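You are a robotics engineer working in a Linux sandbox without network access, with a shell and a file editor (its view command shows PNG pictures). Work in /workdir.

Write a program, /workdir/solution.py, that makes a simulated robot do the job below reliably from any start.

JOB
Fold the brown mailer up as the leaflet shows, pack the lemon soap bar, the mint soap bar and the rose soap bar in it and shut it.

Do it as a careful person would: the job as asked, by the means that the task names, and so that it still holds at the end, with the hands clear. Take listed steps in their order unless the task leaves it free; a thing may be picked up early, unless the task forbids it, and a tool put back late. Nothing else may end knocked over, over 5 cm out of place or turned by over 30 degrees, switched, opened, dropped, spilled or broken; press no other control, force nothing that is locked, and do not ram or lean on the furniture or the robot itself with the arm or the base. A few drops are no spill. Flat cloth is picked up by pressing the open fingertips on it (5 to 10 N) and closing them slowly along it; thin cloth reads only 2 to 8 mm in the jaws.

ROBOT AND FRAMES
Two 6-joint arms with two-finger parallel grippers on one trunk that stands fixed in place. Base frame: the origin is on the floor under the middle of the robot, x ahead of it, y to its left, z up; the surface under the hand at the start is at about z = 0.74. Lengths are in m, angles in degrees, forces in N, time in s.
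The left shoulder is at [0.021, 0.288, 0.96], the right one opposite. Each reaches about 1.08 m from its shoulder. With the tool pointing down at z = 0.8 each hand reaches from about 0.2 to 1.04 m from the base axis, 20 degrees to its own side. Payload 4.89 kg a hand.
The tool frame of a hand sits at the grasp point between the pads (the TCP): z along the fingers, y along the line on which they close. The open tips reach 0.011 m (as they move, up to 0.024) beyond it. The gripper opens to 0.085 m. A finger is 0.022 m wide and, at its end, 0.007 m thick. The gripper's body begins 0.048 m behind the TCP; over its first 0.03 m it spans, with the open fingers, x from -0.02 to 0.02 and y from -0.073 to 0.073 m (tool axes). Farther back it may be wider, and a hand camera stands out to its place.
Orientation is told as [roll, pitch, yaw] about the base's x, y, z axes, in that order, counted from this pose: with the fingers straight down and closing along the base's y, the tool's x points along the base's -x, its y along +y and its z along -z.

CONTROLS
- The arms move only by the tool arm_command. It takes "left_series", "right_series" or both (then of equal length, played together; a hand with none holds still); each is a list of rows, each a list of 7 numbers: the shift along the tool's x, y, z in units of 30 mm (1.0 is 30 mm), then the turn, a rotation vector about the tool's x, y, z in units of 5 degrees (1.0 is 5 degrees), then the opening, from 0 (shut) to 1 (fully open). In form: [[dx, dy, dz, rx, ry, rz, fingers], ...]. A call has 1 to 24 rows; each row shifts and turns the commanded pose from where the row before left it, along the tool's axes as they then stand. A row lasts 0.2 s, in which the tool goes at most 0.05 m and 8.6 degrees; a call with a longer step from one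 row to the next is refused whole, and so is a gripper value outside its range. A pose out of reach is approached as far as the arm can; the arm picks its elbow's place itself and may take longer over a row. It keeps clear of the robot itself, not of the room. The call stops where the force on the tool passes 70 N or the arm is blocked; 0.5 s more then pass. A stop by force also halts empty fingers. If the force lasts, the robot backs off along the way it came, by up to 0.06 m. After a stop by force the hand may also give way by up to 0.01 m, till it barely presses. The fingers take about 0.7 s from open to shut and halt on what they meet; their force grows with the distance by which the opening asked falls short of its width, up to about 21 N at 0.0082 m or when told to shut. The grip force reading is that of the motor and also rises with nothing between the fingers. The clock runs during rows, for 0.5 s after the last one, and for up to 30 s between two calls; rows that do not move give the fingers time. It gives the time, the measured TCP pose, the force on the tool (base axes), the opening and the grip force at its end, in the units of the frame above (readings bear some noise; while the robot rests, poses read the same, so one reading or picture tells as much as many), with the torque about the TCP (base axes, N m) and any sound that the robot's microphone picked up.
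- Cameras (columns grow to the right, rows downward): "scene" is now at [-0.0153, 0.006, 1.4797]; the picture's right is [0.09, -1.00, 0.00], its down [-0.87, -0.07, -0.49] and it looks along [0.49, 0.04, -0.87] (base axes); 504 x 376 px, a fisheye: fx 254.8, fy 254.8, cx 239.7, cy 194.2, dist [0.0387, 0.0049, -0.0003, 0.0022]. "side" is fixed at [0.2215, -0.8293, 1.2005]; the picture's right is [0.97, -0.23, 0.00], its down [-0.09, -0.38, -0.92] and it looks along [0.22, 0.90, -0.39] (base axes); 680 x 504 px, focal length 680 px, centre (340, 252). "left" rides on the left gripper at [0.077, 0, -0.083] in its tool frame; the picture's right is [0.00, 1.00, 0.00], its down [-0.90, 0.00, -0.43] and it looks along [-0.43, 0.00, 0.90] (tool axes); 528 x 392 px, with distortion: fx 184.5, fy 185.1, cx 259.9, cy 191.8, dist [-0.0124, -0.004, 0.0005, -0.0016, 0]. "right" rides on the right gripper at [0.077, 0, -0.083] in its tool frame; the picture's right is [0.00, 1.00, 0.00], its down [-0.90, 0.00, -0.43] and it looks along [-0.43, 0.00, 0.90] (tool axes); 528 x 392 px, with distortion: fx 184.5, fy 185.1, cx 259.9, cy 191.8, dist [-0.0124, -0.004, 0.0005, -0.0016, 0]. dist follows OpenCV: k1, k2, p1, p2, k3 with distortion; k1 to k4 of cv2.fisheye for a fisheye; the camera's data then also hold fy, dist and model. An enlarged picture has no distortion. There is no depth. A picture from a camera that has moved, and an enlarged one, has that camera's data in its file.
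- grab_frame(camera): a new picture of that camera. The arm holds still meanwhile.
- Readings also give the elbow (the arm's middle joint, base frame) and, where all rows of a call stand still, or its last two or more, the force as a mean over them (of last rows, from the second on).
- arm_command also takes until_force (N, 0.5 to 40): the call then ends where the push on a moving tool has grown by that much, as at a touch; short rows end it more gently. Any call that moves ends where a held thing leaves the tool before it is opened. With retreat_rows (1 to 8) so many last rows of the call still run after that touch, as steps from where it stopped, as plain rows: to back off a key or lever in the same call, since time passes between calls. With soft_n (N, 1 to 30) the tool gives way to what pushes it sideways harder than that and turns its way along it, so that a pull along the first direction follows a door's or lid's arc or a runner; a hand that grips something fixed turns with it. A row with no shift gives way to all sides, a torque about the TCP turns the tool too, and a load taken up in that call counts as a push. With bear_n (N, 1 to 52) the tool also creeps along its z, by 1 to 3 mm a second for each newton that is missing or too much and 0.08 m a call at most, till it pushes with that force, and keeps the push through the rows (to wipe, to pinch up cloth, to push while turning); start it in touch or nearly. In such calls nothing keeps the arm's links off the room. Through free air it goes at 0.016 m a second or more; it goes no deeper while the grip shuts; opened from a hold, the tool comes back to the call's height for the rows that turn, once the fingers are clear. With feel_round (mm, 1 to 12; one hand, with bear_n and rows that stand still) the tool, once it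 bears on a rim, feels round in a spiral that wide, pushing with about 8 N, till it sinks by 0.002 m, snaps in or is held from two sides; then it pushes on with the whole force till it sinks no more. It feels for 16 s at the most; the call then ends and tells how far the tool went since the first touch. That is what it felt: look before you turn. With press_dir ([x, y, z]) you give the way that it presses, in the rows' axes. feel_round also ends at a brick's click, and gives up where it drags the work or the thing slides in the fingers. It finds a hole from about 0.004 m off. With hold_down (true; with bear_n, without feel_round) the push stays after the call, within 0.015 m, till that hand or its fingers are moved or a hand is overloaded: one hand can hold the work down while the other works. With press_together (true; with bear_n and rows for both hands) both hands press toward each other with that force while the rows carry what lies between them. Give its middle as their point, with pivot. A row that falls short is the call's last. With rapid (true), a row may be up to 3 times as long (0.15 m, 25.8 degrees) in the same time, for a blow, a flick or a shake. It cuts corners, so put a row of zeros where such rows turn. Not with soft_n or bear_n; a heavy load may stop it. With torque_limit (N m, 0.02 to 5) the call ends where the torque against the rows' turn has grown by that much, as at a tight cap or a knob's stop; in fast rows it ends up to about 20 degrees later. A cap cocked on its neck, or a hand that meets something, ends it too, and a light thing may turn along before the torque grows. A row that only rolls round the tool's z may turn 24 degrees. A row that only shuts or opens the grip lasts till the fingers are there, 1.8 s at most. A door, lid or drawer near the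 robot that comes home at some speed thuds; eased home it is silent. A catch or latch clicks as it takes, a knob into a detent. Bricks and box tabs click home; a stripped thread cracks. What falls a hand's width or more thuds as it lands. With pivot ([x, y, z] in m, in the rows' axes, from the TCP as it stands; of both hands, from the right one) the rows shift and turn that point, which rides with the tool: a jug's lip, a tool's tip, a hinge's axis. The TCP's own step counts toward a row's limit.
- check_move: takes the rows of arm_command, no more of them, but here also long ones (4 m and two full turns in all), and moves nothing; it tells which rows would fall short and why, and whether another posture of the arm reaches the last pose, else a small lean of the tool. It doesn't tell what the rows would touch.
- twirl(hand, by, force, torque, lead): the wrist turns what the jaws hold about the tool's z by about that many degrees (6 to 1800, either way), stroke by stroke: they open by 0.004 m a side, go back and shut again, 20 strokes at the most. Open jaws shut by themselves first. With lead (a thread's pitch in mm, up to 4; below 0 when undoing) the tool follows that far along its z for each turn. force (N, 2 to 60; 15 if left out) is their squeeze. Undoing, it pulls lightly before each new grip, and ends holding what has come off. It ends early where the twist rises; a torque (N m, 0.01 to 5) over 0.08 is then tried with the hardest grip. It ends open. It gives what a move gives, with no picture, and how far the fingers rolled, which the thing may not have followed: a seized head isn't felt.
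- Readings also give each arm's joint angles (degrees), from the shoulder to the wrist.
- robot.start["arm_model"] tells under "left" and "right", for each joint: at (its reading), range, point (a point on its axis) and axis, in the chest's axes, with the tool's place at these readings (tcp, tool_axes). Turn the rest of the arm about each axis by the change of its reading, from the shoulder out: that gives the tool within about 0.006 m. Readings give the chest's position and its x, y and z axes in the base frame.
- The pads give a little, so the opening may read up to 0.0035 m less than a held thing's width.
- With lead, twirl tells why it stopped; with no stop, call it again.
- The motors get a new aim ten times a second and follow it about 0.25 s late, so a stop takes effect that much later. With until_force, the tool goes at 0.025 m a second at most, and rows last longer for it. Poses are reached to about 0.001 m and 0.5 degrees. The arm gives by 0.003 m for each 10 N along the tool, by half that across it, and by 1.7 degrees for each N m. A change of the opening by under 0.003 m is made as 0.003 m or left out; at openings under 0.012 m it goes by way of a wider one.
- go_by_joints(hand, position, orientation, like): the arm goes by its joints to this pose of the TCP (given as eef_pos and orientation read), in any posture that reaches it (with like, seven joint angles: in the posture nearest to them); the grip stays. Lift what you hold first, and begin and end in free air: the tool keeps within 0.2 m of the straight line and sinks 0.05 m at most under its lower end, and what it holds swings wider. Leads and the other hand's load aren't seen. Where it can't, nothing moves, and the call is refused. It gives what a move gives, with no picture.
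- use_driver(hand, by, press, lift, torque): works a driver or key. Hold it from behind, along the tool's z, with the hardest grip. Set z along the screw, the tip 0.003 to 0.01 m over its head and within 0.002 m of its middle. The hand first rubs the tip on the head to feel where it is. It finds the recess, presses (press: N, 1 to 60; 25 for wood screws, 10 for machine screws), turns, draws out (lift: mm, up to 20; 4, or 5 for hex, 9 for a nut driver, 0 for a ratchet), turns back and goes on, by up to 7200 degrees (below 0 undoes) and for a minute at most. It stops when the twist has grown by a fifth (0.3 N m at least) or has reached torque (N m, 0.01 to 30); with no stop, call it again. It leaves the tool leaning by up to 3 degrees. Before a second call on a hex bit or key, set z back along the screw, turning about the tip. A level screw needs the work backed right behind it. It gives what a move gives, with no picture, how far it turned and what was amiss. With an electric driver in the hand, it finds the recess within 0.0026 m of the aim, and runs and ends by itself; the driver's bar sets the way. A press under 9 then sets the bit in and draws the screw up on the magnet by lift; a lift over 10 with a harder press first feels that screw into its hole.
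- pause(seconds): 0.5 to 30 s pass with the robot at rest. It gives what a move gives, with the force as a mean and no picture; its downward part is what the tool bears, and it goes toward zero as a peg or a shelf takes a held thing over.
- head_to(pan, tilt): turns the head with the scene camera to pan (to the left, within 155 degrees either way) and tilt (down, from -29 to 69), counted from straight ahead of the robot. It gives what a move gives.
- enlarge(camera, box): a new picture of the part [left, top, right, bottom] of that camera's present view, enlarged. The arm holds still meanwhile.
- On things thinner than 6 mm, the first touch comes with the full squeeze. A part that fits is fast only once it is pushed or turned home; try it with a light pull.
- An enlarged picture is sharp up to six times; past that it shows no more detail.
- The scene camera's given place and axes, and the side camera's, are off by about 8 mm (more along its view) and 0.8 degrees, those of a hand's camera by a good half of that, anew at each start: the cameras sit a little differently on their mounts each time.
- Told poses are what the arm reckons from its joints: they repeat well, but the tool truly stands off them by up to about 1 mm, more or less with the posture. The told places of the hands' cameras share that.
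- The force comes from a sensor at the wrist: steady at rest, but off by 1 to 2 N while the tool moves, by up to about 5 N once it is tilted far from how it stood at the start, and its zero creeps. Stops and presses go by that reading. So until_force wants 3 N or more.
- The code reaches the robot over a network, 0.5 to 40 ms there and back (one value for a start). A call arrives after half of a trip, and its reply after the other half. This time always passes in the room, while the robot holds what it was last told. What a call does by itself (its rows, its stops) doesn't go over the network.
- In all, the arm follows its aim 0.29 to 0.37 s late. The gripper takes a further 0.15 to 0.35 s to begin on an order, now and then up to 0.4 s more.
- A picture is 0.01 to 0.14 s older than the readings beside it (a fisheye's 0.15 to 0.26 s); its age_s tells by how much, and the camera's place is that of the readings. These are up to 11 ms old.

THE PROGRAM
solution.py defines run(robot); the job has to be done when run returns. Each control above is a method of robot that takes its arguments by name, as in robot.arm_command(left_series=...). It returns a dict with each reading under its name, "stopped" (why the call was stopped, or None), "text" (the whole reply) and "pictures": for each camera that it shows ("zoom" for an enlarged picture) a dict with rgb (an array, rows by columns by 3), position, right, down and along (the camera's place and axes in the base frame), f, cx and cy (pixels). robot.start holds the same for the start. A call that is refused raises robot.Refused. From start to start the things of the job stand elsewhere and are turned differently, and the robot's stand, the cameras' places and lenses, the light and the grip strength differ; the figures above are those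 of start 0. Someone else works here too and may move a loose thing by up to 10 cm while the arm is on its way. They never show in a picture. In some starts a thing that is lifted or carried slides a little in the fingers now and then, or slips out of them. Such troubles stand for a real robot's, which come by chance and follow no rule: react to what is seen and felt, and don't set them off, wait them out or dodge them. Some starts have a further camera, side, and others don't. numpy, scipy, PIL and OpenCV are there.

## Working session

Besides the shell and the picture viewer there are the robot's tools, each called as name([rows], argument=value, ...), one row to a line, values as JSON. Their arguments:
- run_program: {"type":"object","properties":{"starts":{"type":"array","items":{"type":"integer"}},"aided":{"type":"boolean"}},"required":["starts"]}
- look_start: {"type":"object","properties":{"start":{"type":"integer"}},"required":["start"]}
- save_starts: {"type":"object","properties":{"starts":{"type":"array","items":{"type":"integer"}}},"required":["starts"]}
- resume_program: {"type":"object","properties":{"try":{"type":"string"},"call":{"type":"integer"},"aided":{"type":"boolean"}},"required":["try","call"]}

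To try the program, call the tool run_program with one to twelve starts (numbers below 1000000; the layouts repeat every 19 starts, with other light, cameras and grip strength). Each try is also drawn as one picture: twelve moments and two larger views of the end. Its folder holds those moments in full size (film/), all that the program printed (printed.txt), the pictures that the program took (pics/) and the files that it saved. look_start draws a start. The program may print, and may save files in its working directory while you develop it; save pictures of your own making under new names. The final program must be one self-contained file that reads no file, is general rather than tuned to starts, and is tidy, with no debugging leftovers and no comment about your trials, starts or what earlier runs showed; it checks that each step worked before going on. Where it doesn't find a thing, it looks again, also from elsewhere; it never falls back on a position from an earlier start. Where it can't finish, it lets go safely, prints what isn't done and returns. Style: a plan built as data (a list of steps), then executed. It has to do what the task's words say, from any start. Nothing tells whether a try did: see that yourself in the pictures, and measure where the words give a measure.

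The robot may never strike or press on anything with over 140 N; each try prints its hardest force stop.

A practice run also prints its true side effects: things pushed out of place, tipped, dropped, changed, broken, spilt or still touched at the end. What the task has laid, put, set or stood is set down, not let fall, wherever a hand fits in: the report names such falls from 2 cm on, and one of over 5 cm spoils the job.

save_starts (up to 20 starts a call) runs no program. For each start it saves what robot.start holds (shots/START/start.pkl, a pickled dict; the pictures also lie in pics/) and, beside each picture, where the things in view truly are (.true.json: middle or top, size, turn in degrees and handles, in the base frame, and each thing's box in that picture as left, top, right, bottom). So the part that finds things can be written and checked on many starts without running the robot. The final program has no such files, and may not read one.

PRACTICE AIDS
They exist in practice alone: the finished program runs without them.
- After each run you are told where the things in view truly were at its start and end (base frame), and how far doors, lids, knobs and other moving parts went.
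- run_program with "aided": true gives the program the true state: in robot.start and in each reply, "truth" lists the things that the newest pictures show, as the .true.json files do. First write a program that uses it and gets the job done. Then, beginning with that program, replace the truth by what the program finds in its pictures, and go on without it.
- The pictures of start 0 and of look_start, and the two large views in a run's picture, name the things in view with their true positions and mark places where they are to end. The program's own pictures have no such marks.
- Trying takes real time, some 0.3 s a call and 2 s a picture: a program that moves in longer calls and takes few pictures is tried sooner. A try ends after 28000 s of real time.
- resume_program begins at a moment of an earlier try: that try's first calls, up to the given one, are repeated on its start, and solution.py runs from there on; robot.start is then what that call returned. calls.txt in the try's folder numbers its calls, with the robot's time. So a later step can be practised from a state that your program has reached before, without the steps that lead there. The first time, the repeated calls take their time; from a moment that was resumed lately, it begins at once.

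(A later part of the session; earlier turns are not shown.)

run_program(starts=[58,89,91,81,94,78,90,92], aided=true)

```text
start 58: the program ran to its end; ended at 783 s after 346 calls; force stops 0; side effects: none; picture: runs/071_start58/film.png
truly, at the start (base frame, m): brown mailer middle [0.311, -0.013, 0.741], turned -103.0 degrees; lemon soap bar middle [0.591, 0.251, 0.748], turned 127.0 degrees; brown mailer inside top [0.315, -0.014, 0.743], turned -103.0 degrees; mint soap bar middle [0.36, -0.231, 0.748], turned 160.0 degrees; rose soap bar middle [0.688, -0.286, 0.748], turned -93.0 degrees; blue button middle [0.52, 0.28, 0.747], turned -90.0 degrees; red ringed valve middle [0.45, 0.28, 0.774], turned -90.0 degrees; red button middle [0.52, 0.338, 0.747], turned -90.0 degrees; blue ringed valve middle [0.45, 0.338, 0.774], turned -90.0 degrees; brown mailer left lid wing middle [0.495, 0.054, 0.741], turned to 0.0 degrees (shut 90.0, open 0.0); filter housing middle [0.565, -0.453, 0.789], turned -90.0 degrees; brown mailer left back ear middle [0.416, 0.079, 0.741], turned to 0.0 degrees (shut 90.0, open 0.0); spout ring middle [0.367, 0.305, 0.746], turned -90.0 degrees; brown mailer left inner wall middle [0.354, 0.176, 0.741], turned to -0.0 degrees (shut 90.0, open 0.0); soap parcel leaflet middle [0.773, 0.0, 0.873], turned -88.0 degrees; brown mailer left wall top middle [0.346, 0.143, 0.741], turned to -0.0 degrees (shut 90.0, open 0.0)
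truly, at the end (base frame, m): brown mailer middle [0.379, 0.049, 0.741], turned -106.0 degrees; lemon soap bar middle [0.399, 0.1, 0.751], turned 70.0 degrees; brown mailer inside top [0.383, 0.048, 0.743], turned -106.0 degrees; mint soap bar middle [0.368, -0.004, 0.751], turned 77.0 degrees; rose soap bar middle [0.381, 0.049, 0.751], turned -106.0 degrees; blue ringed valve middle [0.45, 0.338, 0.774], turned -90.0 degrees; red ringed valve middle [0.45, 0.28, 0.774], turned -90.0 degrees; filter housing middle [0.385, -0.453, 0.789], turned -90.0 degrees; filter housing middle [0.475, -0.453, 0.789], turned -90.0 degrees; spout ring middle [0.367, 0.305, 0.746], turned -90.0 degrees; valve collar middle [0.355, 0.385, 0.754], turned -90.0 degrees; red button middle [0.52, 0.338, 0.747], turned -90.0 degrees; blue button middle [0.52, 0.28, 0.747], turned -90.0 degrees; brown mailer left wall top middle [0.404, 0.135, 0.804], turned to 92.2 degrees (shut 90.0, open 0.0); filter housing middle [0.565, -0.453, 0.789], turned -90.0 degrees; valve collar middle [0.355, 0.46, 0.754], turned -90.0 degrees
truly, parts that move: brown mailer left lid wing turns from 90 (shut) to 0 (open) degrees: 0 at the start, 0 to 147.2 on the way, 89 at the end; brown mailer left back ear turns from 90 (shut) to 0 (open) degrees: 0 at the start, -27 to 160.2 on the way, 89.5 at the end; brown mailer left inner wall turns from 90 (shut) to 0 (open) degrees: -0 at the start, -0 to 140 on the way, 87.2 at the end; brown mailer left wall top turns from 90 (shut) to 0 (open) degrees: -0 at the start, -0.6 to 94.2 on the way, 92.2 at the end; brown mailer back wall turns from 90 (shut) to 0 (open) degrees: -0 at the start, -0 to 147.5 on the way, 91.1 at the end; brown mailer lid turns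 from 90 (shut) to 0 (open) degrees: -0 at the start, -11.3 to 90.6 on the way, 90.6 at the end; brown mailer left outer wall turns from 90 (shut) to 0 (open) degrees: -0 at the start, -0 to 90.5 on the way, 89.6 at the end; brown mailer front wall turns from 90 (shut) to 0 (open) degrees: 0 at the start, 0 to 151.3 on the way, 89.2 at the end
Trouble while trying to pack the lemon soap bar: the fingers do not get round the lemon bar

start 89: the program ran to its end; ended at 907 s after 409 calls; force stops 0; side effects: none; picture: runs/071_start89/film.png
truly, at the start (base frame, m): brown mailer middle [0.41, 0.016, 0.741], turned 26.0 degrees; lemon soap bar middle [0.557, 0.284, 0.748], turned 141.0 degrees; brown mailer inside top [0.408, 0.019, 0.743], turned 26.0 degrees; mint soap bar middle [0.576, -0.167, 0.748], turned 154.0 degrees; rose soap bar middle [0.377, -0.224, 0.748], turned -70.0 degrees; soap parcel leaflet middle [0.738, 0.106, 0.873], turned -85.0 degrees; filter housing middle [0.565, -0.353, 0.789], turned -90.0 degrees; brown mailer right inner wall middle [0.583, 0.102, 0.741], turned to -0.0 degrees (shut 90.0, open 0.0); silt cartridge middle [0.56, -0.435, 0.783], turned -90.0 degrees; brown mailer right wall top middle [0.553, 0.087, 0.741], turned to -0.0 degrees (shut 90.0, open 0.0); filter housing middle [0.475, -0.353, 0.789], turned -90.0 degrees; blue button middle [0.52, 0.38, 0.747], turned -90.0 degrees; mineral cartridge middle [0.48, -0.435, 0.783], turned -90.0 degrees; brown mailer right back ear middle [0.474, 0.139, 0.741], turned to 0.0 degrees (shut 90.0, open 0.0); brown mailer right outer wall middle [0.522, 0.071, 0.741], turned to -0.0 degrees (shut 90.0, open 0.0); red button middle [0.52, 0.438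, 0.747], turned -90.0 degrees
truly, at the end (base frame, m): brown mailer middle [0.349, 0.032, 0.741], turned -92.0 degrees; lemon soap bar middle [0.355, 0.085, 0.751], turned -96.0 degrees; brown mailer inside top [0.353, 0.032, 0.743], turned -92.0 degrees; mint soap bar middle [0.351, -0.023, 0.751], turned 91.0 degrees; rose soap bar middle [0.352, 0.031, 0.751], turned 89.0 degrees; filter housing middle [0.385, -0.353, 0.789], turned -90.0 degrees; filter housing middle [0.475, -0.353, 0.789], turned -90.0 degrees; red ringed valve middle [0.45, 0.38, 0.774], turned -90.0 degrees; carbon cartridge middle [0.4, -0.435, 0.783], turned -90.0 degrees; mineral cartridge middle [0.48, -0.435, 0.783], turned -90.0 degrees; filter housing middle [0.565, -0.353, 0.789], turned -90.0 degrees; blue ringed valve middle [0.45, 0.438, 0.774], turned -90.0 degrees; spout ring middle [0.367, 0.405, 0.746], turned -90.0 degrees; blue button middle [0.52, 0.38, 0.747], turned -90.0 degrees; silt cartridge middle [0.56, -0.435, 0.783], turned -90.0 degrees; brown mailer left wall top middle [0.353, 0.122, 0.804], turned to 92.2 degrees (shut 90.0, open 0.0)
truly, parts that move: brown mailer right inner wall turns from 90 (shut) to 0 (open) degrees: -0 at the start, -0 to 140.3 on the way, 87.2 at the end; brown mailer right wall top turns from 90 (shut) to 0 (open) degrees: -0 at the start, -0.5 to 94.5 on the way, 92.2 at the end; brown mailer right back ear turns from 90 (shut) to 0 (open) degrees: 0 at the start, -25.5 to 156.4 on the way, 89.5 at the end; brown mailer right outer wall turns from 90 (shut) to 0 (open) degrees: -0 at the start, -0 to 90.5 on the way, 89.6 at the end; brown mailer right lid wing turns from 90 (shut) to 0 (open) degrees: 0 at the start, -0.1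 to 147.4 on the way, 89 at the end; brown mailer back wall turns from 90 (shut) to 0 (open) degrees: -0 at the start, -0 to 147 on the way, 91.1 at the end; brown mailer lid turns from 90 (shut) to 0 (open) degrees: -0 at the start, -12.6 to 90.8 on the way, 90.8 at the end; brown mailer left back ear turns from 90 (shut) to 0 (open) degrees: 0 at the start, -25.5 to 159.7 on the way, 89.5 at the end
Trouble while trying to pack the lemon soap bar: the lemon bar is not between the fingers

start 91: the program ran to its end; ended at 917 s after 432 calls; force stops 0; side effects: none; picture: runs/071_start91/film.png
truly, at the start (base frame, m): brown mailer middle [0.302, 0.054, 0.741], turned -85.0 degrees; lemon soap bar middle [0.514, 0.285, 0.748], turned -178.0 degrees; brown mailer inside top [0.306, 0.054, 0.743], turned -85.0 degrees; mint soap bar middle [0.478, -0.156, 0.748], turned 76.0 degrees; rose soap bar middle [0.574, -0.08, 0.748], turned -113.0 degrees; blue button middle [0.52, 0.38, 0.747], turned -90.0 degrees; red ringed valve middle [0.45, 0.38, 0.774], turned -90.0 degrees; red button middle [0.52, 0.438, 0.747], turned -90.0 degrees; blue ringed valve middle [0.45, 0.438, 0.774], turned -90.0 degrees; filter housing middle [0.565, -0.353, 0.789], turned -90.0 degrees; filter housing middle [0.475, -0.353, 0.789], turned -90.0 degrees; filter housing middle [0.385, -0.353, 0.789], turned -90.0 degrees; spout ring middle [0.367, 0.405, 0.746], turned -90.0 degrees; brown mailer left lid wing middle [0.457, 0.172, 0.741], turned to 0.0 degrees (shut 90.0, open 0.0); valve collar middle [0.355, 0.485, 0.754], turned -90.0 degrees; silt cartridge middle [0.56, -0.435, 0.783], turned -90.0 degrees
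truly, at the end (base frame, m): brown mailer middle [0.344, 0.018, 0.741], turned -88.0 degrees; lemon soap bar middle [0.347, 0.075, 0.751], turned 88.0 degrees; brown mailer inside top [0.348, 0.018, 0.743], turned -88.0 degrees; mint soap bar middle [0.349, -0.033, 0.751], turned 96.0 degrees; rose soap bar middle [0.347, 0.021, 0.751], turned -87.0 degrees; filter housing middle [0.385, -0.353, 0.789], turned -90.0 degrees; filter housing middle [0.475, -0.353, 0.789], turned -90.0 degrees; red ringed valve middle [0.45, 0.38, 0.774], turned -90.0 degrees; carbon cartridge middle [0.4, -0.435, 0.783], turned -90.0 degrees; mineral cartridge middle [0.48, -0.435, 0.783], turned -90.0 degrees; filter housing middle [0.565, -0.353, 0.789], turned -90.0 degrees; blue ringed valve middle [0.45, 0.438, 0.774], turned -90.0 degrees; spout ring middle [0.367, 0.405, 0.746], turned -90.0 degrees; blue button middle [0.52, 0.38, 0.747], turned -90.0 degrees; silt cartridge middle [0.56, -0.435, 0.783], turned -90.0 degrees; red button middle [0.52, 0.438, 0.747], turned -90.0 degrees
truly, parts that move: brown mailer left lid wing turns from 90 (shut) to 0 (open) degrees: 0 at the start, 0 to 145.6 on the way, 89 at the end; brown mailer back wall turns from 90 (shut) to 0 (open) degrees: -0 at the start, -0 to 147.2 on the way, 91 at the end; brown mailer lid turns from 90 (shut) to 0 (open) degrees: -0 at the start, -11.5 to 90.3 on the way, 90.2 at the end; brown mailer right back ear turns from 90 (shut) to 0 (open) degrees: 0 at the start, -26.3 to 157.8 on the way, 89.7 at the end; brown mailer left back ear turns from 90 (shut) to 0 (open) degrees: 0 at the start, -26.3 to 158.9 on the way, 89.5 at the end; brown mailer right outer wall turns from 90 (shut) to 0 (open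) degrees: -0 at the start, -0.1 to 90.5 on the way, 89.6 at the end; brown mailer front wall turns from 90 (shut) to 0 (open) degrees: 0 at the start, 0 to 151.8 on the way, 89.4 at the end; brown mailer right lid wing turns from 90 (shut) to 0 (open) degrees: 0 at the start, 0 to 149.9 on the way, 89.4 at the end
Trouble while trying to pack the lemon soap bar: stopped in row 6 (left hand): the held thing left the tool
Trouble while trying to pack the rose soap bar: stopped in row 16 (right hand): the held thing left the tool
Trouble while trying to pack the rose soap bar: stopped in row 5 (right hand): the held thing left the tool
Trouble while trying to pack the rose soap bar: the rose bar is not between the fingers

start 81: the program ran to its end; ended at 434 s after 203 calls; force stops 1, the hardest at 70 N; side effects: none; picture: runs/071_start81/film.png
truly, at the start (base frame, m): brown mailer middle [0.362, 0.02, 0.741], turned -64.0 degrees; lemon soap bar middle [0.55, 0.266, 0.748], turned 154.0 degrees; brown mailer inside top [0.365, 0.021, 0.743], turned -64.0 degrees; mint soap bar middle [0.448, -0.294, 0.748], turned 42.0 degrees; rose soap bar middle [0.656, -0.163, 0.748], turned 132.0 degrees; filter housing middle [0.565, -0.403, 0.789], turned -90.0 degrees; silt cartridge middle [0.56, -0.485, 0.783], turned -90.0 degrees; blue button middle [0.52, 0.33, 0.747], turned -90.0 degrees; soap parcel leaflet middle [0.756, 0.124, 0.873], turned -95.0 degrees; red button middle [0.52, 0.388, 0.747], turned -90.0 degrees; filter housing middle [0.475, -0.403, 0.789], turned -90.0 degrees; red ringed valve middle [0.45, 0.33, 0.774], turned -90.0 degrees; blue ringed valve middle [0.45, 0.388, 0.774], turned -90.0 degrees; mineral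 cartridge middle [0.48, -0.485, 0.783], turned -90.0 degrees; brown mailer tuck flap middle [0.58, 0.125, 0.741], turned to -0.0 degrees (shut 90.0, open 0.0); brown mailer left lid wing middle [0.464, 0.186, 0.741], turned to 0.0 degrees (shut 90.0, open 0.0)
truly, at the end (base frame, m): brown mailer middle [0.266, -0.002, 0.741], turned -85.0 degrees; lemon soap bar middle [0.55, 0.266, 0.748], turned 154.0 degrees; brown mailer inside top [0.27, -0.002, 0.743], turned -85.0 degrees; mint soap bar middle [0.448, -0.294, 0.748], turned 42.0 degrees; rose soap bar middle [0.656, -0.163, 0.748], turned 132.0 degrees; filter housing middle [0.385, -0.403, 0.789], turned -90.0 degrees; filter housing middle [0.475, -0.403, 0.789], turned -90.0 degrees; red ringed valve middle [0.45, 0.33, 0.774], turned -90.0 degrees; blue ringed valve middle [0.45, 0.388, 0.774], turned -90.0 degrees; spout ring middle [0.367, 0.355, 0.746], turned -90.0 degrees; filter housing middle [0.565, -0.403, 0.789], turned -90.0 degrees; blue button middle [0.52, 0.33, 0.747], turned -90.0 degrees; valve collar middle [0.355, 0.435, 0.754], turned -90.0 degrees; carbon cartridge middle [0.4, -0.485, 0.783], turned -90.0 degrees; red button middle [0.52, 0.388, 0.747], turned -90.0 degrees; mineral cartridge middle [0.48, -0.485, 0.783], turned -90.0 degrees
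truly, parts that move: brown mailer tuck flap turns from 90 (shut) to 0 (open) degrees: -0 at the start, -52.4 to 89.5 on the way, 2 at the end; brown mailer left lid wing turns from 90 (shut) to 0 (open) degrees: 0 at the start, 0 to 0.5 on the way, 0.4 at the end; brown mailer back wall turns from 90 (shut) to 0 (open) degrees: -0 at the start, -0.1 to 148.2 on the way, 86.5 at the end; brown mailer lid turns from 90 (shut) to 0 (open) degrees: -0 at the start, -0 to 11.4 on the way, 1.7 at the end; brown mailer left back ear turns from 90 (shut) to 0 (open) degrees: 0 at the start, -27.8 to 3.2 on the way, -3.2 at the end; brown mailer right back ear turns from 90 (shut) to 0 (open) degrees: 0 at the start, -27.8 to 0.5 on the way, -12.9 at the end; brown mailer left outer wall turns from 90 (shut) to 0 (open) degrees: -0 at the start, -0 to 0.1 on the way, 0 at the end; brown mailer right lid wing turns from 90 (shut) to 0 (open) degrees: 0 at the start, 0 to 0.4 on the way, 0.4 at the end
Trouble while trying to raise the back wall and the lid: the tuck flap is not between the fingers
Trouble while trying to raise the back wall and the lid: the flat card is not felt where it should be
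Trouble while trying to fold the left back ear in: a pose is out of reach
Trouble while trying to fold the left back ear in: a pose is out of reach
Trouble while trying to fold the left back ear in: a pose is out of reach
Trouble while trying to fold the left back ear in: a pose is out of reach
Not done: fold the left back ear in

start 94: the program ran to its end; ended at 814 s after 360 calls; force stops 0; side effects: none; picture: runs/071_start94/film.png
truly, at the start (base frame, m): brown mailer middle [0.337, 0.144, 0.741], turned -112.0 degrees; lemon soap bar middle [0.556, 0.312, 0.748], turned -155.0 degrees; brown mailer inside top [0.341, 0.143, 0.743], turned -112.0 degrees; mint soap bar middle [0.525, -0.083, 0.748], turned 61.0 degrees; rose soap bar middle [0.339, -0.131, 0.748], turned -61.0 degrees; red ringed valve middle [0.45, 0.38, 0.774], turned -90.0 degrees; blue button middle [0.52, 0.38, 0.747], turned -90.0 degrees; blue ringed valve middle [0.45, 0.438, 0.774], turned -90.0 degrees; red button middle [0.52, 0.438, 0.747], turned -90.0 degrees; brown mailer left inner wall middle [0.411, 0.323, 0.741], turned to -0.0 degrees (shut 90.0, open 0.0); brown mailer left wall top middle [0.398, 0.292, 0.741], turned to -0.0 degrees (shut 90.0, open 0.0); spout ring middle [0.367, 0.405, 0.746], turned -90.0 degrees; brown mailer left back ear middle [0.455, 0.217, 0.741], turned to 0.0 degrees (shut 90.0, open 0.0); brown mailer left outer wall middle [0.385, 0.26, 0.741], turned to -0.0 degrees (shut 90.0, open 0.0); brown mailer left lid wing middle [0.529, 0.179, 0.741], turned to 0.0 degrees (shut 90.0, open 0.0); valve collar middle [0.355, 0.485, 0.754], turned -90.0 degrees
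truly, at the end (base frame, m): brown mailer middle [0.365, 0.084, 0.741], turned -106.0 degrees; lemon soap bar middle [0.385, 0.137, 0.751], turned 70.0 degrees; brown mailer inside top [0.369, 0.083, 0.743], turned -106.0 degrees; mint soap bar middle [0.354, 0.029, 0.751], turned 78.0 degrees; rose soap bar middle [0.369, 0.083, 0.751], turned -106.0 degrees; filter housing middle [0.385, -0.353, 0.789], turned -90.0 degrees; filter housing middle [0.475, -0.353, 0.789], turned -90.0 degrees; red ringed valve middle [0.45, 0.38, 0.774], turned -90.0 degrees; carbon cartridge middle [0.4, -0.435, 0.783], turned -90.0 degrees; brown mailer left wall top middle [0.39, 0.171, 0.804], turned to 91.9 degrees (shut 90.0, open 0.0); mineral cartridge middle [0.48, -0.435, 0.783], turned -90.0 degrees; filter housing middle [0.565, -0.353, 0.789], turned -90.0 degrees; blue ringed valve middle [0.45, 0.438, 0.774], turned -90.0 degrees; spout ring middle [0.367, 0.405, 0.746], turned -90.0 degrees; brown mailer left outer wall middle [0.391, 0.174, 0.773], turned to 89.6 degrees (shut 90.0, open 0.0); brown mailer left lid wing middle [0.389, 0.163, 0.78], turned to 89.0 degrees (shut 90.0, open 0.0)
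truly, parts that move: brown mailer left inner wall turns from 90 (shut) to 0 (open) degrees: -0 at the start, -0 to 139.8 on the way, 87.4 at the end; brown mailer left wall top turns from 90 (shut) to 0 (open) degrees: -0 at the start, -0 to 93.8 on the way, 91.9 at the end; brown mailer left back ear turns from 90 (shut) to 0 (open) degrees: 0 at the start, -24.7 to 157.4 on the way, 89.5 at the end; brown mailer left outer wall turns from 90 (shut) to 0 (open) degrees: -0 at the start, -0 to 90.5 on the way, 89.6 at the end; brown mailer left lid wing turns from 90 (shut) to 0 (open) degrees: 0 at the start, 0 to 149.7 on the way, 89 at the end; brown mailer back wall turns from 90 (shut) to 0 (open) degrees: -0 at the start, -0 to 146.7 on the way, 91 at the end; brown mailer right back ear turns from 90 (shut) to 0 (open) degrees: 0 at the start, -24.7 to 158.9 on the way, 89.7 at the end; brown mailer lid turns from 90 (shut) to 0 (open) degrees: -0 at the start, -12.2 to 90.7 on the way, 90.7 at the end

start 78: the program ran to its end; ended at 776 s after 346 calls; force stops 0; side effects: none; picture: runs/071_start78/film.png
truly, at the start (base frame, m): brown mailer middle [0.354, -0.003, 0.741], turned -71.0 degrees; lemon soap bar middle [0.534, 0.222, 0.748], turned 70.0 degrees; brown mailer inside top [0.358, -0.001, 0.743], turned -71.0 degrees; mint soap bar middle [0.685, -0.244, 0.748], turned -63.0 degrees; rose soap bar middle [0.548, -0.201, 0.748], turned -34.0 degrees; filter housing middle [0.565, -0.453, 0.789], turned -90.0 degrees; blue button middle [0.52, 0.28, 0.747], turned -90.0 degrees; soap parcel leaflet middle [0.753, 0.05, 0.873], turned -88.0 degrees; red ringed valve middle [0.45, 0.28, 0.774], turned -90.0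 degrees; red button middle [0.52, 0.338, 0.747], turned -90.0 degrees; filter housing middle [0.475, -0.453, 0.789], turned -90.0 degrees; blue ringed valve middle [0.45, 0.338, 0.774], turned -90.0 degrees; brown mailer left lid wing middle [0.475, 0.15, 0.741], turned to 0.0 degrees (shut 90.0, open 0.0); brown mailer tuck flap middle [0.583, 0.076, 0.741], turned to -0.0 degrees (shut 90.0, open 0.0); silt cartridge middle [0.56, -0.535, 0.783], turned -90.0 degrees; brown mailer lid middle [0.509, 0.051, 0.741], turned to -0.0 degrees (shut 90.0, open 0.0)
truly, at the end (base frame, m): brown mailer middle [0.351, -0.004, 0.741], turned -84.0 degrees; lemon soap bar middle [0.351, 0.052, 0.751], turned 91.0 degrees; brown mailer inside top [0.355, -0.004, 0.743], turned -84.0 degrees; mint soap bar middle [0.362, -0.059, 0.751], turned -80.0 degrees; rose soap bar middle [0.353, -0.004, 0.751], turned -84.0 degrees; blue ringed valve middle [0.45, 0.338, 0.774], turned -90.0 degrees; red ringed valve middle [0.45, 0.28, 0.774], turned -90.0 degrees; filter housing middle [0.385, -0.453, 0.789], turned -90.0 degrees; filter housing middle [0.475, -0.453, 0.789], turned -90.0 degrees; spout ring middle [0.367, 0.305, 0.746], turned -90.0 degrees; valve collar middle [0.355, 0.385, 0.754], turned -90.0 degrees; red button middle [0.52, 0.338, 0.747], turned -90.0 degrees; blue button middle [0.52, 0.28, 0.747], turned -90.0 degrees; filter housing middle [0.565, -0.453, 0.789], turned -90.0 degrees; valve collar middle [0.355, 0.46, 0.754], turned -90.0 degrees; carbon cartridge middle [0.4, -0.535, 0.783], turned -90.0 degrees
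truly, parts that move: brown mailer left lid wing turns from 90 (shut) to 0 (open) degrees: 0 at the start, 0 to 146.3 on the way, 89 at the end; brown mailer tuck flap turns from 90 (shut) to 0 (open) degrees: -0 at the start, -50.6 to 116.8 on the way, 89 at the end; brown mailer lid turns from 90 (shut) to 0 (open) degrees: -0 at the start, -10.7 to 90.7 on the way, 90.7 at the end; brown mailer right inner wall turns from 90 (shut) to 0 (open) degrees: -0 at the start, -0 to 140.4 on the way, 87.4 at the end; brown mailer back wall turns from 90 (shut) to 0 (open) degrees: -0 at the start, -0.1 to 148 on the way, 91.1 at the end; brown mailer left back ear turns from 90 (shut) to 0 (open) degrees: 0 at the start, -27.8 to 157.5 on the way, 89.5 at the end; brown mailer right back ear turns from 90 (shut) to 0 (open) degrees: 0 at the start, -27.8 to 157.5 on the way, 90 at the end; brown mailer left outer wall turns from 90 (shut) to 0 (open) degrees: -0 at the start, -0 to 90.5 on the way, 89.6 at the end

start 90: the program ran to its end; ended at 734 s after 330 calls; force stops 0; side effects: none; picture: runs/071_start90/film.png
truly, at the start (base frame, m): brown mailer middle [0.379, 0.02, 0.741], turned -67.0 degrees; lemon soap bar middle [0.604, 0.319, 0.748], turned 86.0 degrees; brown mailer inside top [0.383, 0.022, 0.743], turned -67.0 degrees; mint soap bar middle [0.606, -0.097, 0.748], turned -102.0 degrees; rose soap bar middle [0.681, -0.2, 0.748], turned 7.0 degrees; filter housing middle [0.525, -0.353, 0.789], turned -90.0 degrees; filter housing middle [0.435, -0.353, 0.789], turned -90.0 degrees; filter housing middle [0.615, -0.353, 0.789], turned -90.0 degrees; brown mailer right inner wall middle [0.455, -0.158, 0.741], turned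 to -0.0 degrees (shut 90.0, open 0.0); mineral cartridge middle [0.53, -0.435, 0.783], turned -90.0 degrees; carbon cartridge middle [0.45, -0.435, 0.783], turned -90.0 degrees; brown mailer right wall top middle [0.442, -0.127, 0.741], turned to -0.0 degrees (shut 90.0, open 0.0); brown mailer left lid wing middle [0.489, 0.181, 0.741], turned to 0.0 degrees (shut 90.0, open 0.0); silt cartridge middle [0.61, -0.435, 0.783], turned -90.0 degrees; red ringed valve middle [0.5, 0.38, 0.774], turned -90.0 degrees; brown mailer tuck flap middle [0.602, 0.115, 0.741], turned to -0.0 degrees (shut 90.0, open 0.0)
truly, at the end (base frame, m): brown mailer middle [0.397, 0.056, 0.741], turned -80.0 degrees; lemon soap bar middle [0.391, 0.112, 0.751], turned 95.0 degrees; brown mailer inside top [0.4, 0.057, 0.743], turned -80.0 degrees; mint soap bar middle [0.411, 0.002, 0.751], turned -75.0 degrees; rose soap bar middle [0.399, 0.057, 0.751], turned 99.0 degrees; filter housing middle [0.435, -0.353, 0.789], turned -90.0 degrees; filter housing middle [0.525, -0.353, 0.789], turned -90.0 degrees; carbon cartridge middle [0.45, -0.435, 0.783], turned -90.0 degrees; red ringed valve middle [0.5, 0.38, 0.774], turned -90.0 degrees; spout ring middle [0.417, 0.405, 0.746], turned -90.0 degrees; mineral cartridge middle [0.53, -0.435, 0.783], turned -90.0 degrees; brown mailer left wall top middle [0.381, 0.145, 0.805], turned to 89.8 degrees (shut 90.0, open 0.0); blue ringed valve middle [0.5, 0.438, 0.774], turned -90.0 degrees; filter housing middle [0.615, -0.353, 0.789], turned -90.0 degrees; brown mailer left back ear middle [0.409, 0.15, 0.771], turned to 89.5 degrees (shut 90.0, open 0.0); brown mailer left outer wall middle [0.381, 0.148, 0.773], turned to 89.6 degrees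 (shut 90.0, open 0.0)
truly, parts that move: brown mailer right inner wall turns from 90 (shut) to 0 (open) degrees: -0 at the start, -0 to 139.8 on the way, 89.1 at the end; brown mailer right wall top turns from 90 (shut) to 0 (open) degrees: -0 at the start, -0.5 to 91.9 on the way, 90.3 at the end; brown mailer left lid wing turns from 90 (shut) to 0 (open) degrees: 0 at the start, 0 to 145.8 on the way, 89 at the end; brown mailer tuck flap turns from 90 (shut) to 0 (open) degrees: -0 at the start, -50 to 116.7 on the way, 90.1 at the end; brown mailer back wall turns from 90 (shut) to 0 (open) degrees: -0 at the start, -0 to 147.5 on the way, 91.1 at the end; brown mailer lid turns from 90 (shut) to 0 (open) degrees: -0 at the start, -11.8 to 89.5 on the way, 89.5 at the end; brown mailer left back ear turns from 90 (shut) to 0 (open) degrees: 0 at the start, -27.2 to 160.9 on the way, 89.5 at the end; brown mailer right back ear turns from 90 (shut) to 0 (open) degrees: 0 at the start, -27.2 to 159.2 on the way, 89.5 at the end

start 92: the program ran to its end; ended at 750 s after 331 calls; force stops 0; side effects: none; picture: runs/071_start92/film.png
truly, at the start (base frame, m): brown mailer middle [0.382, 0.053, 0.741], turned -71.0 degrees; lemon soap bar middle [0.503, 0.303, 0.748], turned 19.0 degrees; brown mailer inside top [0.386, 0.054, 0.743], turned -71.0 degrees; mint soap bar middle [0.646, -0.25, 0.748], turned -146.0 degrees; rose soap bar middle [0.65, -0.137, 0.748], turned 114.0 degrees; blue button middle [0.57, 0.38, 0.747], turned -90.0 degrees; red ringed valve middle [0.5, 0.38, 0.774], turned -90.0 degrees; brown mailer left lid wing middle [0.503, 0.206, 0.741], turned to 0.0 degrees (shut 90.0, open 0.0); brown mailer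 tuck flap middle [0.611, 0.132, 0.741], turned to -0.0 degrees (shut 90.0, open 0.0); red button middle [0.57, 0.438, 0.747], turned -90.0 degrees; blue ringed valve middle [0.5, 0.438, 0.774], turned -90.0 degrees; filter housing middle [0.525, -0.353, 0.789], turned -90.0 degrees; brown mailer lid middle [0.538, 0.106, 0.741], turned to -0.0 degrees (shut 90.0, open 0.0); brown mailer right inner wall middle [0.445, -0.13, 0.741], turned to -0.0 degrees (shut 90.0, open 0.0); filter housing middle [0.615, -0.353, 0.789], turned -90.0 degrees; brown mailer left back ear middle [0.422, 0.186, 0.741], turned to 0.0 degrees (shut 90.0, open 0.0)
truly, at the end (base frame, m): brown mailer middle [0.418, 0.055, 0.741], turned -78.0 degrees; lemon soap bar middle [0.411, 0.109, 0.751], turned -83.0 degrees; brown mailer inside top [0.422, 0.056, 0.743], turned -78.0 degrees; mint soap bar middle [0.432, 0.002, 0.751], turned -76.0 degrees; rose soap bar middle [0.424, 0.056, 0.751], turned 101.0 degrees; filter housing middle [0.435, -0.353, 0.789], turned -90.0 degrees; filter housing middle [0.525, -0.353, 0.789], turned -90.0 degrees; carbon cartridge middle [0.45, -0.435, 0.783], turned -90.0 degrees; red ringed valve middle [0.5, 0.38, 0.774], turned -90.0 degrees; spout ring middle [0.417, 0.405, 0.746], turned -90.0 degrees; brown mailer left wall top middle [0.4, 0.143, 0.805], turned to 85.4 degrees (shut 90.0, open 0.0); mineral cartridge middle [0.53, -0.435, 0.783], turned -90.0 degrees; blue ringed valve middle [0.5, 0.438, 0.774], turned -90.0 degrees; brown mailer left back ear middle [0.427, 0.149, 0.771], turned to 89.5 degrees (shut 90.0, open 0.0); brown mailer left outer wall middle [0.399, 0.146, 0.773], turned to 89.6 degrees (shut 90.0, open 0.0);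 filter housing middle [0.615, -0.353, 0.789], turned -90.0 degrees
truly, parts that move: brown mailer left lid wing turns from 90 (shut) to 0 (open) degrees: 0 at the start, 0 to 147.1 on the way, 89 at the end; brown mailer tuck flap turns from 90 (shut) to 0 (open) degrees: -0 at the start, -50.4 to 119 on the way, 89.1 at the end; brown mailer lid turns from 90 (shut) to 0 (open) degrees: -0 at the start, -11.4 to 90.6 on the way, 90.5 at the end; brown mailer right inner wall turns from 90 (shut) to 0 (open) degrees: -0 at the start, -0 to 140 on the way, 92.7 at the end; brown mailer left back ear turns from 90 (shut) to 0 (open) degrees: 0 at the start, -27.5 to 158 on the way, 89.5 at the end; brown mailer left inner wall turns from 90 (shut) to 0 (open) degrees: -0 at the start, -0 to 139.6 on the way, 93.9 at the end; brown mailer back wall turns from 90 (shut) to 0 (open) degrees: -0 at the start, -0 to 147.6 on the way, 91.1 at the end; brown mailer right back ear turns from 90 (shut) to 0 (open) degrees: 0 at the start, -27.5 to 157.7 on the way, 90 at the end
```

```bash
cd /workdir; dev/s; sed -n 1,140p runs/071_start81/log.txt | cut -c1-220
```

```text
##### runs/071_start58
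1   next [ 370.   50. -105.] cost now 242695 z 740.2 edge 198
1   next None cost now 448 z 740.2 edge 198
11  209 l -243.3,-12.5,3.9 F 0,1,2 | MOVED blue ringed valve [451. 340. 775.]
12 !! Trouble while trying to pack the lemon soap bar: the fingers do not get round the lemon bar
18 ALL BW=91 FW=89 L=90 LBE=90 LFE=90 LIW=87 LLW=89 LOW=90 LWT=94 RBE=90 RFE=91 RIW=86 RLW=88 ROW=90 RWT=93 TF=89
18 END 783.1
  worst err [1.3, 0.7] share 0.79 fmax (47.0, '10') clicks 2 gauges 88 76 88 87 97 87 97 89 90 90 88 88 37 90
##### runs/071_start78
1   next [340. -10. -90.] cost now 106241 z 739.8 edge 194
1   next None cost now 481 z 739.8 edge 194
18 ALL BW=90 FW=90 L=90 LBE=90 LFE=91 LIW=86 LLW=89 LOW=90 LWT=92 RBE=90 RFE=91 RIW=86 RLW=89 ROW=90 RWT=92 TF=89
18 END 776.2
  worst err [1.7, 0.5] share 0.74 fmax (39.0, '2') clicks 2 gauges 88 76 88 87 97 87 97 89 90 90 88 88 37 90
##### runs/071_start81
1   next [340.   0. -90.] cost now 333329 z 739.9 edge 194
1    (37 stopped in row 18 (right hand): the force on the tool passed its limit at 7)
1   next [340.   0. -90.] cost now 28878 z 739.9 edge 194
1   next None cost now 111 z 739.9 edge 194
3 !! Trouble while trying to raise the back wall and the lid: the tuck flap is not between the fingers
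3 !! Trouble while trying to raise the back wall and the lid: the flat card is not felt where it should be
5    (155 left hand out of reach, approached as far as the arm can: row 2 (row 2: the arm would meet the robot's body; short by 0.)
5 !! Trouble while trying to fold the left back ear in: a pose is out of reach
5    (158 left hand out of reach, approached as far as the arm can: row 5 (row 5: the arm would meet the robot's body; short by 0.)
5    (169 left hand out of reach, approached as far as the arm can: row 1 (row 1: the arm would meet the robot's body; short by 0.)
5 !! Trouble while trying to fold the left back ear in: a pose is out of reach
5    (172 left hand out of reach, approached as far as the arm can: row 5 (row 5: the arm would meet the robot's body; short by 0.)
5    (182 left hand out of reach, approached as far as the arm can: row 15 (row 15: the arm would meet the robot's body; short by )
5 !! Trouble while trying to fold the left back ear in: a pose is out of reach
5    (185 left hand out of reach, approached as far as the arm can: row 6 (row 6: the arm would meet the robot's body; short by 0.)
5    (195 left hand out of reach, approached as far as the arm can: row 15 (row 15: the arm would meet the robot's body; short by )
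5 !! Trouble while trying to fold the left back ear in: a pose is out of reach
5    (198 left hand out of reach, approached as far as the arm can: row 6 (row 6: the arm would meet the robot's body; short by 0.)
5 !! Not done: fold the left back ear in
5 ALL BW=88 FW=87 L=3 LBE=-2 LFE=-25 RBE=-13 RFE=-25 TF=2
5 END 433.8
  worst err [87.8, 0.6] share 0.08 fmax (39.0, '2') clicks 0 gauges 88 76 88
##### runs/071_start89
1   next [409.2   1.3  -3.9] cost now 5747 z 740.4 edge 198
1   next [396.8   2.2 -30.4] cost now 19235 z 740.4 edge 198
1   next [397.2   2.2 -30.4] cost now 18330 z 740.4 edge 198
1   next [366.2   7.8 -61.3] cost now 336555 z 740.4 edge 198
1   next [355.5  62.4 -75.3] cost now 335123 z 740.4 edge 198
1   next [340.  30. -95.] cost now 251517 z 740.4 edge 198
1   next [340.  30. -95.] cost now 3116 z 740.4 edge 198
1   next None cost now 214 z 740.4 edge 198
12 !! Trouble while trying to pack the lemon soap bar: the lemon bar is not between the fingers
18 ALL BW=89 FW=89 L=91 LBE=90 LFE=90 LIW=86 LLW=88 LOW=90 LWT=92 RBE=90 RFE=90 RIW=86 RLW=87 ROW=90 RWT=92 TF=89
18 END 907.0
  worst err [1.9, 0.7] share 0.76 fmax (41.0, '2') clicks 2 gauges 88 76 88 87 97 87 97 89 90 90 88 88 37 90
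##### runs/071_start90
1   next [390.  60. -85.] cost now 127028 z 740.1 edge 246
1   next None cost now 85 z 740.1 edge 246
18 ALL BW=89 FW=90 L=89 LBE=90 LFE=91 LIW=90 LLW=89 LOW=90 LWT=91 RBE=90 RFE=91 RIW=89 RLW=87 ROW=90 RWT=92 TF=90
18 END 734.3
  worst err [1.9, 0.4] share 0.62 fmax (38.0, '11') clicks 2 gauges 82 76 88 87 97 87 97 89 90 90 88 88 37 90
##### runs/071_start91
1   next [340.  10. -90.] cost now 290016 z 740.3 edge 198
1   next [340.  10. -90.] cost now 289016 z 740.3 edge 198
1   next [340.  10. -90.] cost now 3796 z 740.3 edge 198
1   next None cost now 557 z 740.3 edge 198
12 !! Trouble while trying to pack the lemon soap bar: stopped in row 6 (left hand): the held thing left the tool
14 !! Trouble while trying to pack the rose soap bar: stopped in row 16 (right hand): the held thing left the tool
14 !! Trouble while trying to pack the rose soap bar: stopped in row 5 (right hand): the held thing left the tool
14 !! Trouble while trying to pack the rose soap bar: the rose bar is not between the fingers
18 ALL BW=89 FW=91 L=90 LBE=90 LFE=91 LIW=88 LLW=89 LOW=90 LWT=91 RBE=90 RFE=90 RIW=88 RLW=89 ROW=90 RWT=92 TF=89
18 END 917.0
  worst err [2.4, 0.4] share 0.7 fmax (41.0, '2') clicks 2 gauges 88 76 88 87 97 87 97 89 90 90 88 88 37 90
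##### runs/071_start92
1   next [410.  50. -80.] cost now 90434 z 739.8 edge 242
1   next None cost now 0 z 739.8 edge 242
18 ALL BW=89 FW=90 L=90 LBE=90 LFE=90 LIW=93 LLW=88 LOW=90 LWT=86 RBE=90 RFE=91 RIW=93 RLW=88 ROW=90 RWT=88 TF=89
18 END 750.2
  worst err [1.5, 0.4] share 0.75 fmax (37.0, '2') clicks 2 gauges 88 76 88 87 97 87 97 89 90 90 88 88 37 90
##### runs/071_start94
1   next [ 360.   70. -105.] cost now 145038 z 740.3 edge 198
1   next [ 360.   70. -105.] cost now 145186 z 740.3 edge 198
1   next [ 360.   70. -105.] cost now 145056 z 740.3 edge 198
1   next None cost now 298 z 740.3 edge 198
18 ALL BW=91 FW=91 L=90 LBE=90 LFE=90 LIW=87 LLW=88 LOW=90 LWT=93 RBE=90 RFE=90 RIW=87 RLW=88 ROW=90 RWT=94 TF=89
18 END 814.1
  worst err [1.6, 0.7] share 0.76 fmax (44.0, '2') clicks 2 gauges 88 76 88 87 97 87 97 89 90 90 88 88 37 90
== 0 find the blank and the bars (call 0, 0 s)
 5 r 0.3,50.2,34.9 F -0,0,0 | M5.4,-17.9/1.7 lemo(-143,254,8/40) mint(327,-67,8/-72) rose(292,176,8/18)
   (6 stopped in row 19 (right hand): the force on the tool changed by as much as)
 6 r 0.2,50.2,2.6 F -1,0,1 | 
  fit 30 share 0.82 at [372.6  26.8 -65.6] err [  1.8 -12.4   1.6]  0.1s
  fit 30 share 0.91 at [361.3  20.2 -64.4] err [0.5 0.5 0.4]  0.6s
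  bar 32 lemon 0.32 at [-139.6  278.2   40.4] err [2.  0.2 2. ]
  bar 32 mint 0.33 at [321.6 -60.  -73.6] err [-2.  -1.8  0. ]
  bar 32 rose 0.24 at [290.5 185.5  16.4] err [-2.   1.2  0. ]
 33 r 333.1,-93.8,208.4 F -1,1,0 l -244.8,182.4,209.9 F -0,0,1 | M0.5,0.5/0.4
== 1 make room round the blank (call 33, 46 s)
  next [340.   0. -90.] cost now 333329 z 739.9 edge 194
 34 r 45.4,-82.7,39.5 F 0,1,0 l -104.5,169.9,40.2 F -0,-0,1 | 
 35 r 45.8,-83.4,11.8 F -0,1,0 l -104.5,169.9,12.3 F 0,-0,1 | 
 36 r 45.5,-83.3,2.7 F -0,-0,5 l -104.2,169.8,3.5 F -1,-1,8 | 
   (37 stopped in row 18 (right hand): the force on the tool passed its limit at 7)
 37 r 9.9,-125.6,3.0 F -0,1,1 l -43.8,173.3,3.8 F -0,-0,0 | M1.9,-15.2/-14.6
 39 r 319.8,80.0,209.9 F -0,0,-0 l -320.2,79.3,209.7 F -0,-0,0 | M-12.0,8.0/11.0
  fit 40 share 0.98 at [347.7  12.4 -79.3] err [0.4 0.2 0.3]  0.1s
  bar 42 lemon 0.33 at [-211.7  247.9   55.3] err [2.  0.4 2. ]
  bar 42 mint 0.32 at [320.9  39.4 -58.7] err [-2.  -1.6  0. ]
  bar 42 rose 0.26 at [228.2 270.6  31.3] err [0.  1.4 0. ]
  next [340.   0. -90.] cost now 28878 z 739.9 edge 194
 43 r 44.2,-82.8,40.3 F -0,1,0 l -106.1,170.2,39.9 F -0,-0,0 | M0.5,0.6/0.2
 44 r 44.5,-82.5,12.6 F -0,1,0 l -105.9,169.6,11.8 F -1,-0,1 | 
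 45 r 44.6,-82.8,2.8 F 0,0,5 l -105.9,170.0,3.3 F -1,-2,8 | 
 46 r 38.1,-102.0,2.7 F 1,-1,6 l -54.0,178.6,3.1 F -5,-0,9 | M10.1,-4.8/-9.0
 48 r 320.0,79.7,209.9 F -1,1,0 l -320.4,79.8,208.8 F -0,-1,1 | M-1.0,5.0/2.0
  fit 49 share 0.98 at [343.8   1.4 -88.5] err [0.5 1.2 0.5]  0.1s
  bar 51 lemon 0.31 at [-258.5  215.    64.5] err [ 2.  -0.6  2. ]
  bar 51 mint 0.33 at [298.6  94.5 -49.5] err [-2.  -0.6  0. ]
  bar 51 rose 0.24 at [170.  305.9  40.5] err [-2.   2.4  0. ]
  next None cost now 111 z 739.9 edge 194
 52 r 323.1,67.5,209.8 F -1,1,0 l -316.9,84.2,208.8 F -0,-1,0 | M0.5,1.2/0.5
== 2 fold the front wall up (call 52, 86 s)
 53 r -18.1,27.1,35.9 F 0,1,1 | 
 54 r -18.2,27.5,12.8 F 0,1,1 | 
 55 r -18.0,27.4,4.9 F 4,2,33 | 
  fit 56 share 0.89 at [343.8   1.7 -88.5] err [0.5 1.  0.2]  0.1s
 58 l -28.7,-112.2,9.2 F -0,-1,1 | 
   (59 stopped in row 5 (left hand): the force on the tool changed by as much as w)
 60 r -17.9,27.3,5.0 F 4,-1,39 | 
 60 l -27.8,-112.2,4.2 F -0,-1,1 | 
 61 l -28.3,-112.7,15.6 F 0,-1,1 | 
  level 0.7
 62 l -28.0,-123.9,1.1 F -1,-10,5 | 
 63 l -28.2,-123.5,5.4 F 0,-9,-0 | FW=4
 64 l -28.5,-113.8,35.0 F -1,-16,5 | FW=32 M0.2,1.5/-0.0
 65 l -28.4,-128.4,4.8 F -1,-1,0 | FW=12
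 66 l -27.9,-22.8,26.5 F -2,-12,19 | FW=146 LFE=-22 RFE=-22
 68 l -149.8,-59.4,170.1 F -0,-1,1 | FW=90 LFE=-25 RFE=-25
 70 r 322.6,68.4,209.8 F -1,0,0 l -316.2,85.0,210.1 F -1,-1,1 | M0.7,1.2/-0.5
  fit 71 share 0.96 at [344.2   1.7 -88.6] err [ 0.8  0.8 -0.4]  0.1s
  gauge front wall 88 
== 3 raise the back wall and the lid (call 71, 134 s)
 72 r 19.6,132.4,39.2 F -1,2,-0 | M0.4,1.1/0.2
 73 r 19.8,132.8,10.9 F -1,1,-0 | 
 74 r 19.9,133.2,5.1 F 0,-3,31 | 
  fit 75 share 0.85 at [344.3   1.8 -88.6] err [0.5 1.1 0.2]  0.1s
 76 l 9.9,266.3,69.8 F -0,0,1 | 
 77 l 9.0,266.6,9.1 F 0,-0,2 | 
   (78 stopped in row 6 (left hand): the force on the tool changed by as much as w)
 79 r 19.9,133.1,5.0 F -0,-0,31 | 
 79 l 9.7,266.6,4.0 F -0,0,2 | 
 80 l 9.5,265.6,15.4 F -0,-0,1 | 
  level 0.4
 81 l 9.6,277.5,1.7 F 1,12,0 | 
 82 l 9.3,277.9,6.3 F 1,10,0 | TF=5
 83 l 9.3,267.5,33.7 F -1,10,3 | TF=35
 84 l 10.3,280.4,4.0 F -1,1,3 | TF=5
 85 l 10.4,213.9,39.4 F -2,1,15 w28.1 | TF=88
!! Trouble while trying to raise the back wall and the lid: the tuck flap is not between the fingers
 86 r 52.5,115.8,63.0 F -1,1,-1 | 
 88 l 10.9,214.0,108.2 F -0,-0,1 w48.8 | M-0.5,-68.6/-0.2 TF=48
  fit 91 share 0.08 at [363.8   2.2 -89.2] err [ -0.  -87.8   0.2]  0.1s
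  fit 94 share 0.85 at [274.9   1.1 -89. ] err [ 0.1  1.1 -0. ]  0.1s
  bar 96 lemon 0.32 at [-261.   281.8   65. ] err [2.  1.1 2. ]
  bar 96 mint 0.34 at [299.  165.9 -49. ] err [-2.  -0.9  0. ]
  bar 96 rose 0.25 at [168.7 376.2  41. ] err [-2.   2.1  0. ]
 97 r 19.4,131.2,39.3 F -1,2,-0 | M0.5,0.9/0.2
 98 r 19.2,132.2,11.9 F -1,1,-0 | 
 99 r 19.4,131.9,5.2 F 0,-3,31 | 
  fit 100 share 0.74 at [275.    1.3 -89. ] err [0.6 0.8 0.2]  0.1s
 101 l 10.1,264.9,71.3 F 0,0,1 | 
 102 l 9.5,277.0,20.1 F -2,30,16 | M1.2,-1.3/0.3 TF=23
   (103 stopped in row 4 (left hand): the force on the tool changed by as much as w)
 104 r 19.6,129.4,5.1 F 0,-12,36 | M2.0,-2.4/0.6 TF=37
 104 l 9.2,277.7,15.5 F -0,0,2 | 
!! Trouble while trying to raise the back wall and the lid: the flat card is not felt where it should be
 105 r 52.3,113.5,63.1 F -1,2,-0 | 
 107 l 9.6,267.0,84.4 F -0,-0,1 | 
  fit 110 share 0.86 at [271.6  -0.5 -88.6] err [0.6 1.4 0.6]  0.1s
  bar 112 lemon 0.31 at [-258.9  287.    64.6] err [ 2.  -0.5  2. ]
  bar 112 mint 0.34 at [298.2 167.1 -49.4] err [-2.  -0.5  0. ]
  bar 112 rose 0.25 at [169.5 378.4  40.6] err [-2.   2.5  0. ]
 113 r 19.1,132.7,39.2 F -1,2,-0 | M0.8,1.1/0.1
 114 r 19.2,133.4,11.6 F -1,1,-0 | 
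 115 r 19.0,133.4,5.3 F 1,-3,33 | 
  fit 116 share 0.74 at [271.6  -0.6 -88.6] err [0.6 1.  0.1]  0.1s
 117 l 10.2,266.1,72.0 F 0,0,1 | 
 118 l 10.3,265.8,12.9 F 0,1,3 | TF=10
   (119 stopped in row 7 (left hand): the force on the tool changed by as much as w)
 120 r 19.0,133.4,5.2 F -2,0,35 | TF=0
 120 l 10.2,265.3,4.0 F -0,-0,3 | 
 121 l 9.6,266.7,16.4 F -0,1,1 | TF=14
  level 0.3
 122 l 9.8,283.6,5.1 F -2,23,7 | M0.7,-0.4/0.0 TF=10
 123 l 9.7,282.0,10.7 F 0,19,7 | TF=16
 124 l 9.8,267.4,35.4 F -1,5,4 | TF=45
 125 l 9.9,283.4,5.4 F -0,3,3 | TF=12
 126 l 10.0,214.3,37.4 F -1,-0,12 w2.9 | TF=89
 128 r 192.1,0.9,34.2 F -0,1,0 w56.4 | 
 129 r 191.7,0.3,11.2 F -0,0,1 w56.4 | 
 130 r 191.8,1.2,3.1 F 2,-4,35 w58.3 | 
 131 l 10.1,-67.4,147.5 F 3,-4,8 w3.2 | BW=130 L=11 TF=-52
 133 l -200.4,59.4,260.1 F 0,-0,1 | BW=72 L=3 TF=2
   (134 stopped in row 4 (right hand): the held thing left the tool; the commanded )
  fit 137 share 0.92 at [270.8  -0.7 -88.8] err [ 0.4  1.2 -0.2] l-3 tf4 rlw-4 llw-3 0.1s
  gauge back wall 76 M0.4,1.2/-0.2
== 4 crease the back wall (call 137, 276 s)
 138 r 191.8,0.1,35.7 F 0,1,0 w56.4 | 
 139 r 191.9,-0.4,12.4 F -0,1,0 w56.4 | 
 140 r 191.9,0.7,3.0 F -2,-2,31 w58.3 | 
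  fit 141 share 0.84 at [270.5  -0.7 -88.9] err [0.7 1.2 0.2] l-4 tf4 rlw-3 llw-2 0.1s
 142 l 9.5,66.3,44.1 F 0,-1,0 | BW=83
 143 l 9.8,19.7,30.3 F -4,12,22 | BW=141 LBE=-6 M0.8,-0.8/0.7 RBE=-6
 145 l -230.9,99.7,199.5 F -0,-0,1 | BW=88 FW=87 LBE=-13 RBE=-13
   (146 stopped in row 4 (right hand): the held thing left the tool; the commanded )
  fit 149 share 0.92 at [268.2  -0.9 -88.2] err [1.1 1.8 0.2] l2 tf2 rlw-0 llw0 0.1s
  gauge back wall 88 M1.1,1.8/0.2
== 5 fold the left back ear in (call 149, 314 s)
 150 r 30.2,-4.2,40.4 F -1,1,0 | 
 151 r 20.5,0.4,11.8 F -1,1,0 | 
 152 r 20.8,0.7,5.0 F 2,-2,25 | 
  fit 153 share 0.76 at [268.4  -0.9 -88.4] err [0.9 1.3 0.3] l2 tf1 rlw0 llw0 0.1s
 154 l -138.6,37.2,18.7 F -0,2,2 w84.8 | 
   (155 left hand out of reach, approached as far as the arm can: row 2 (row 2: the arm would meet the robot's body; short by 0.)
!! Trouble while trying to fold the left back ear in: a pose is out of reach
 156 r 38.4,-8.0,72.0 F -1,1,-1 | LBE=-2 M1.3,-0.5/1.4
   (158 left hand out of reach, approached as far as the arm can: row 5 (row 5: the arm would meet the robot's body; short by 0.)
```

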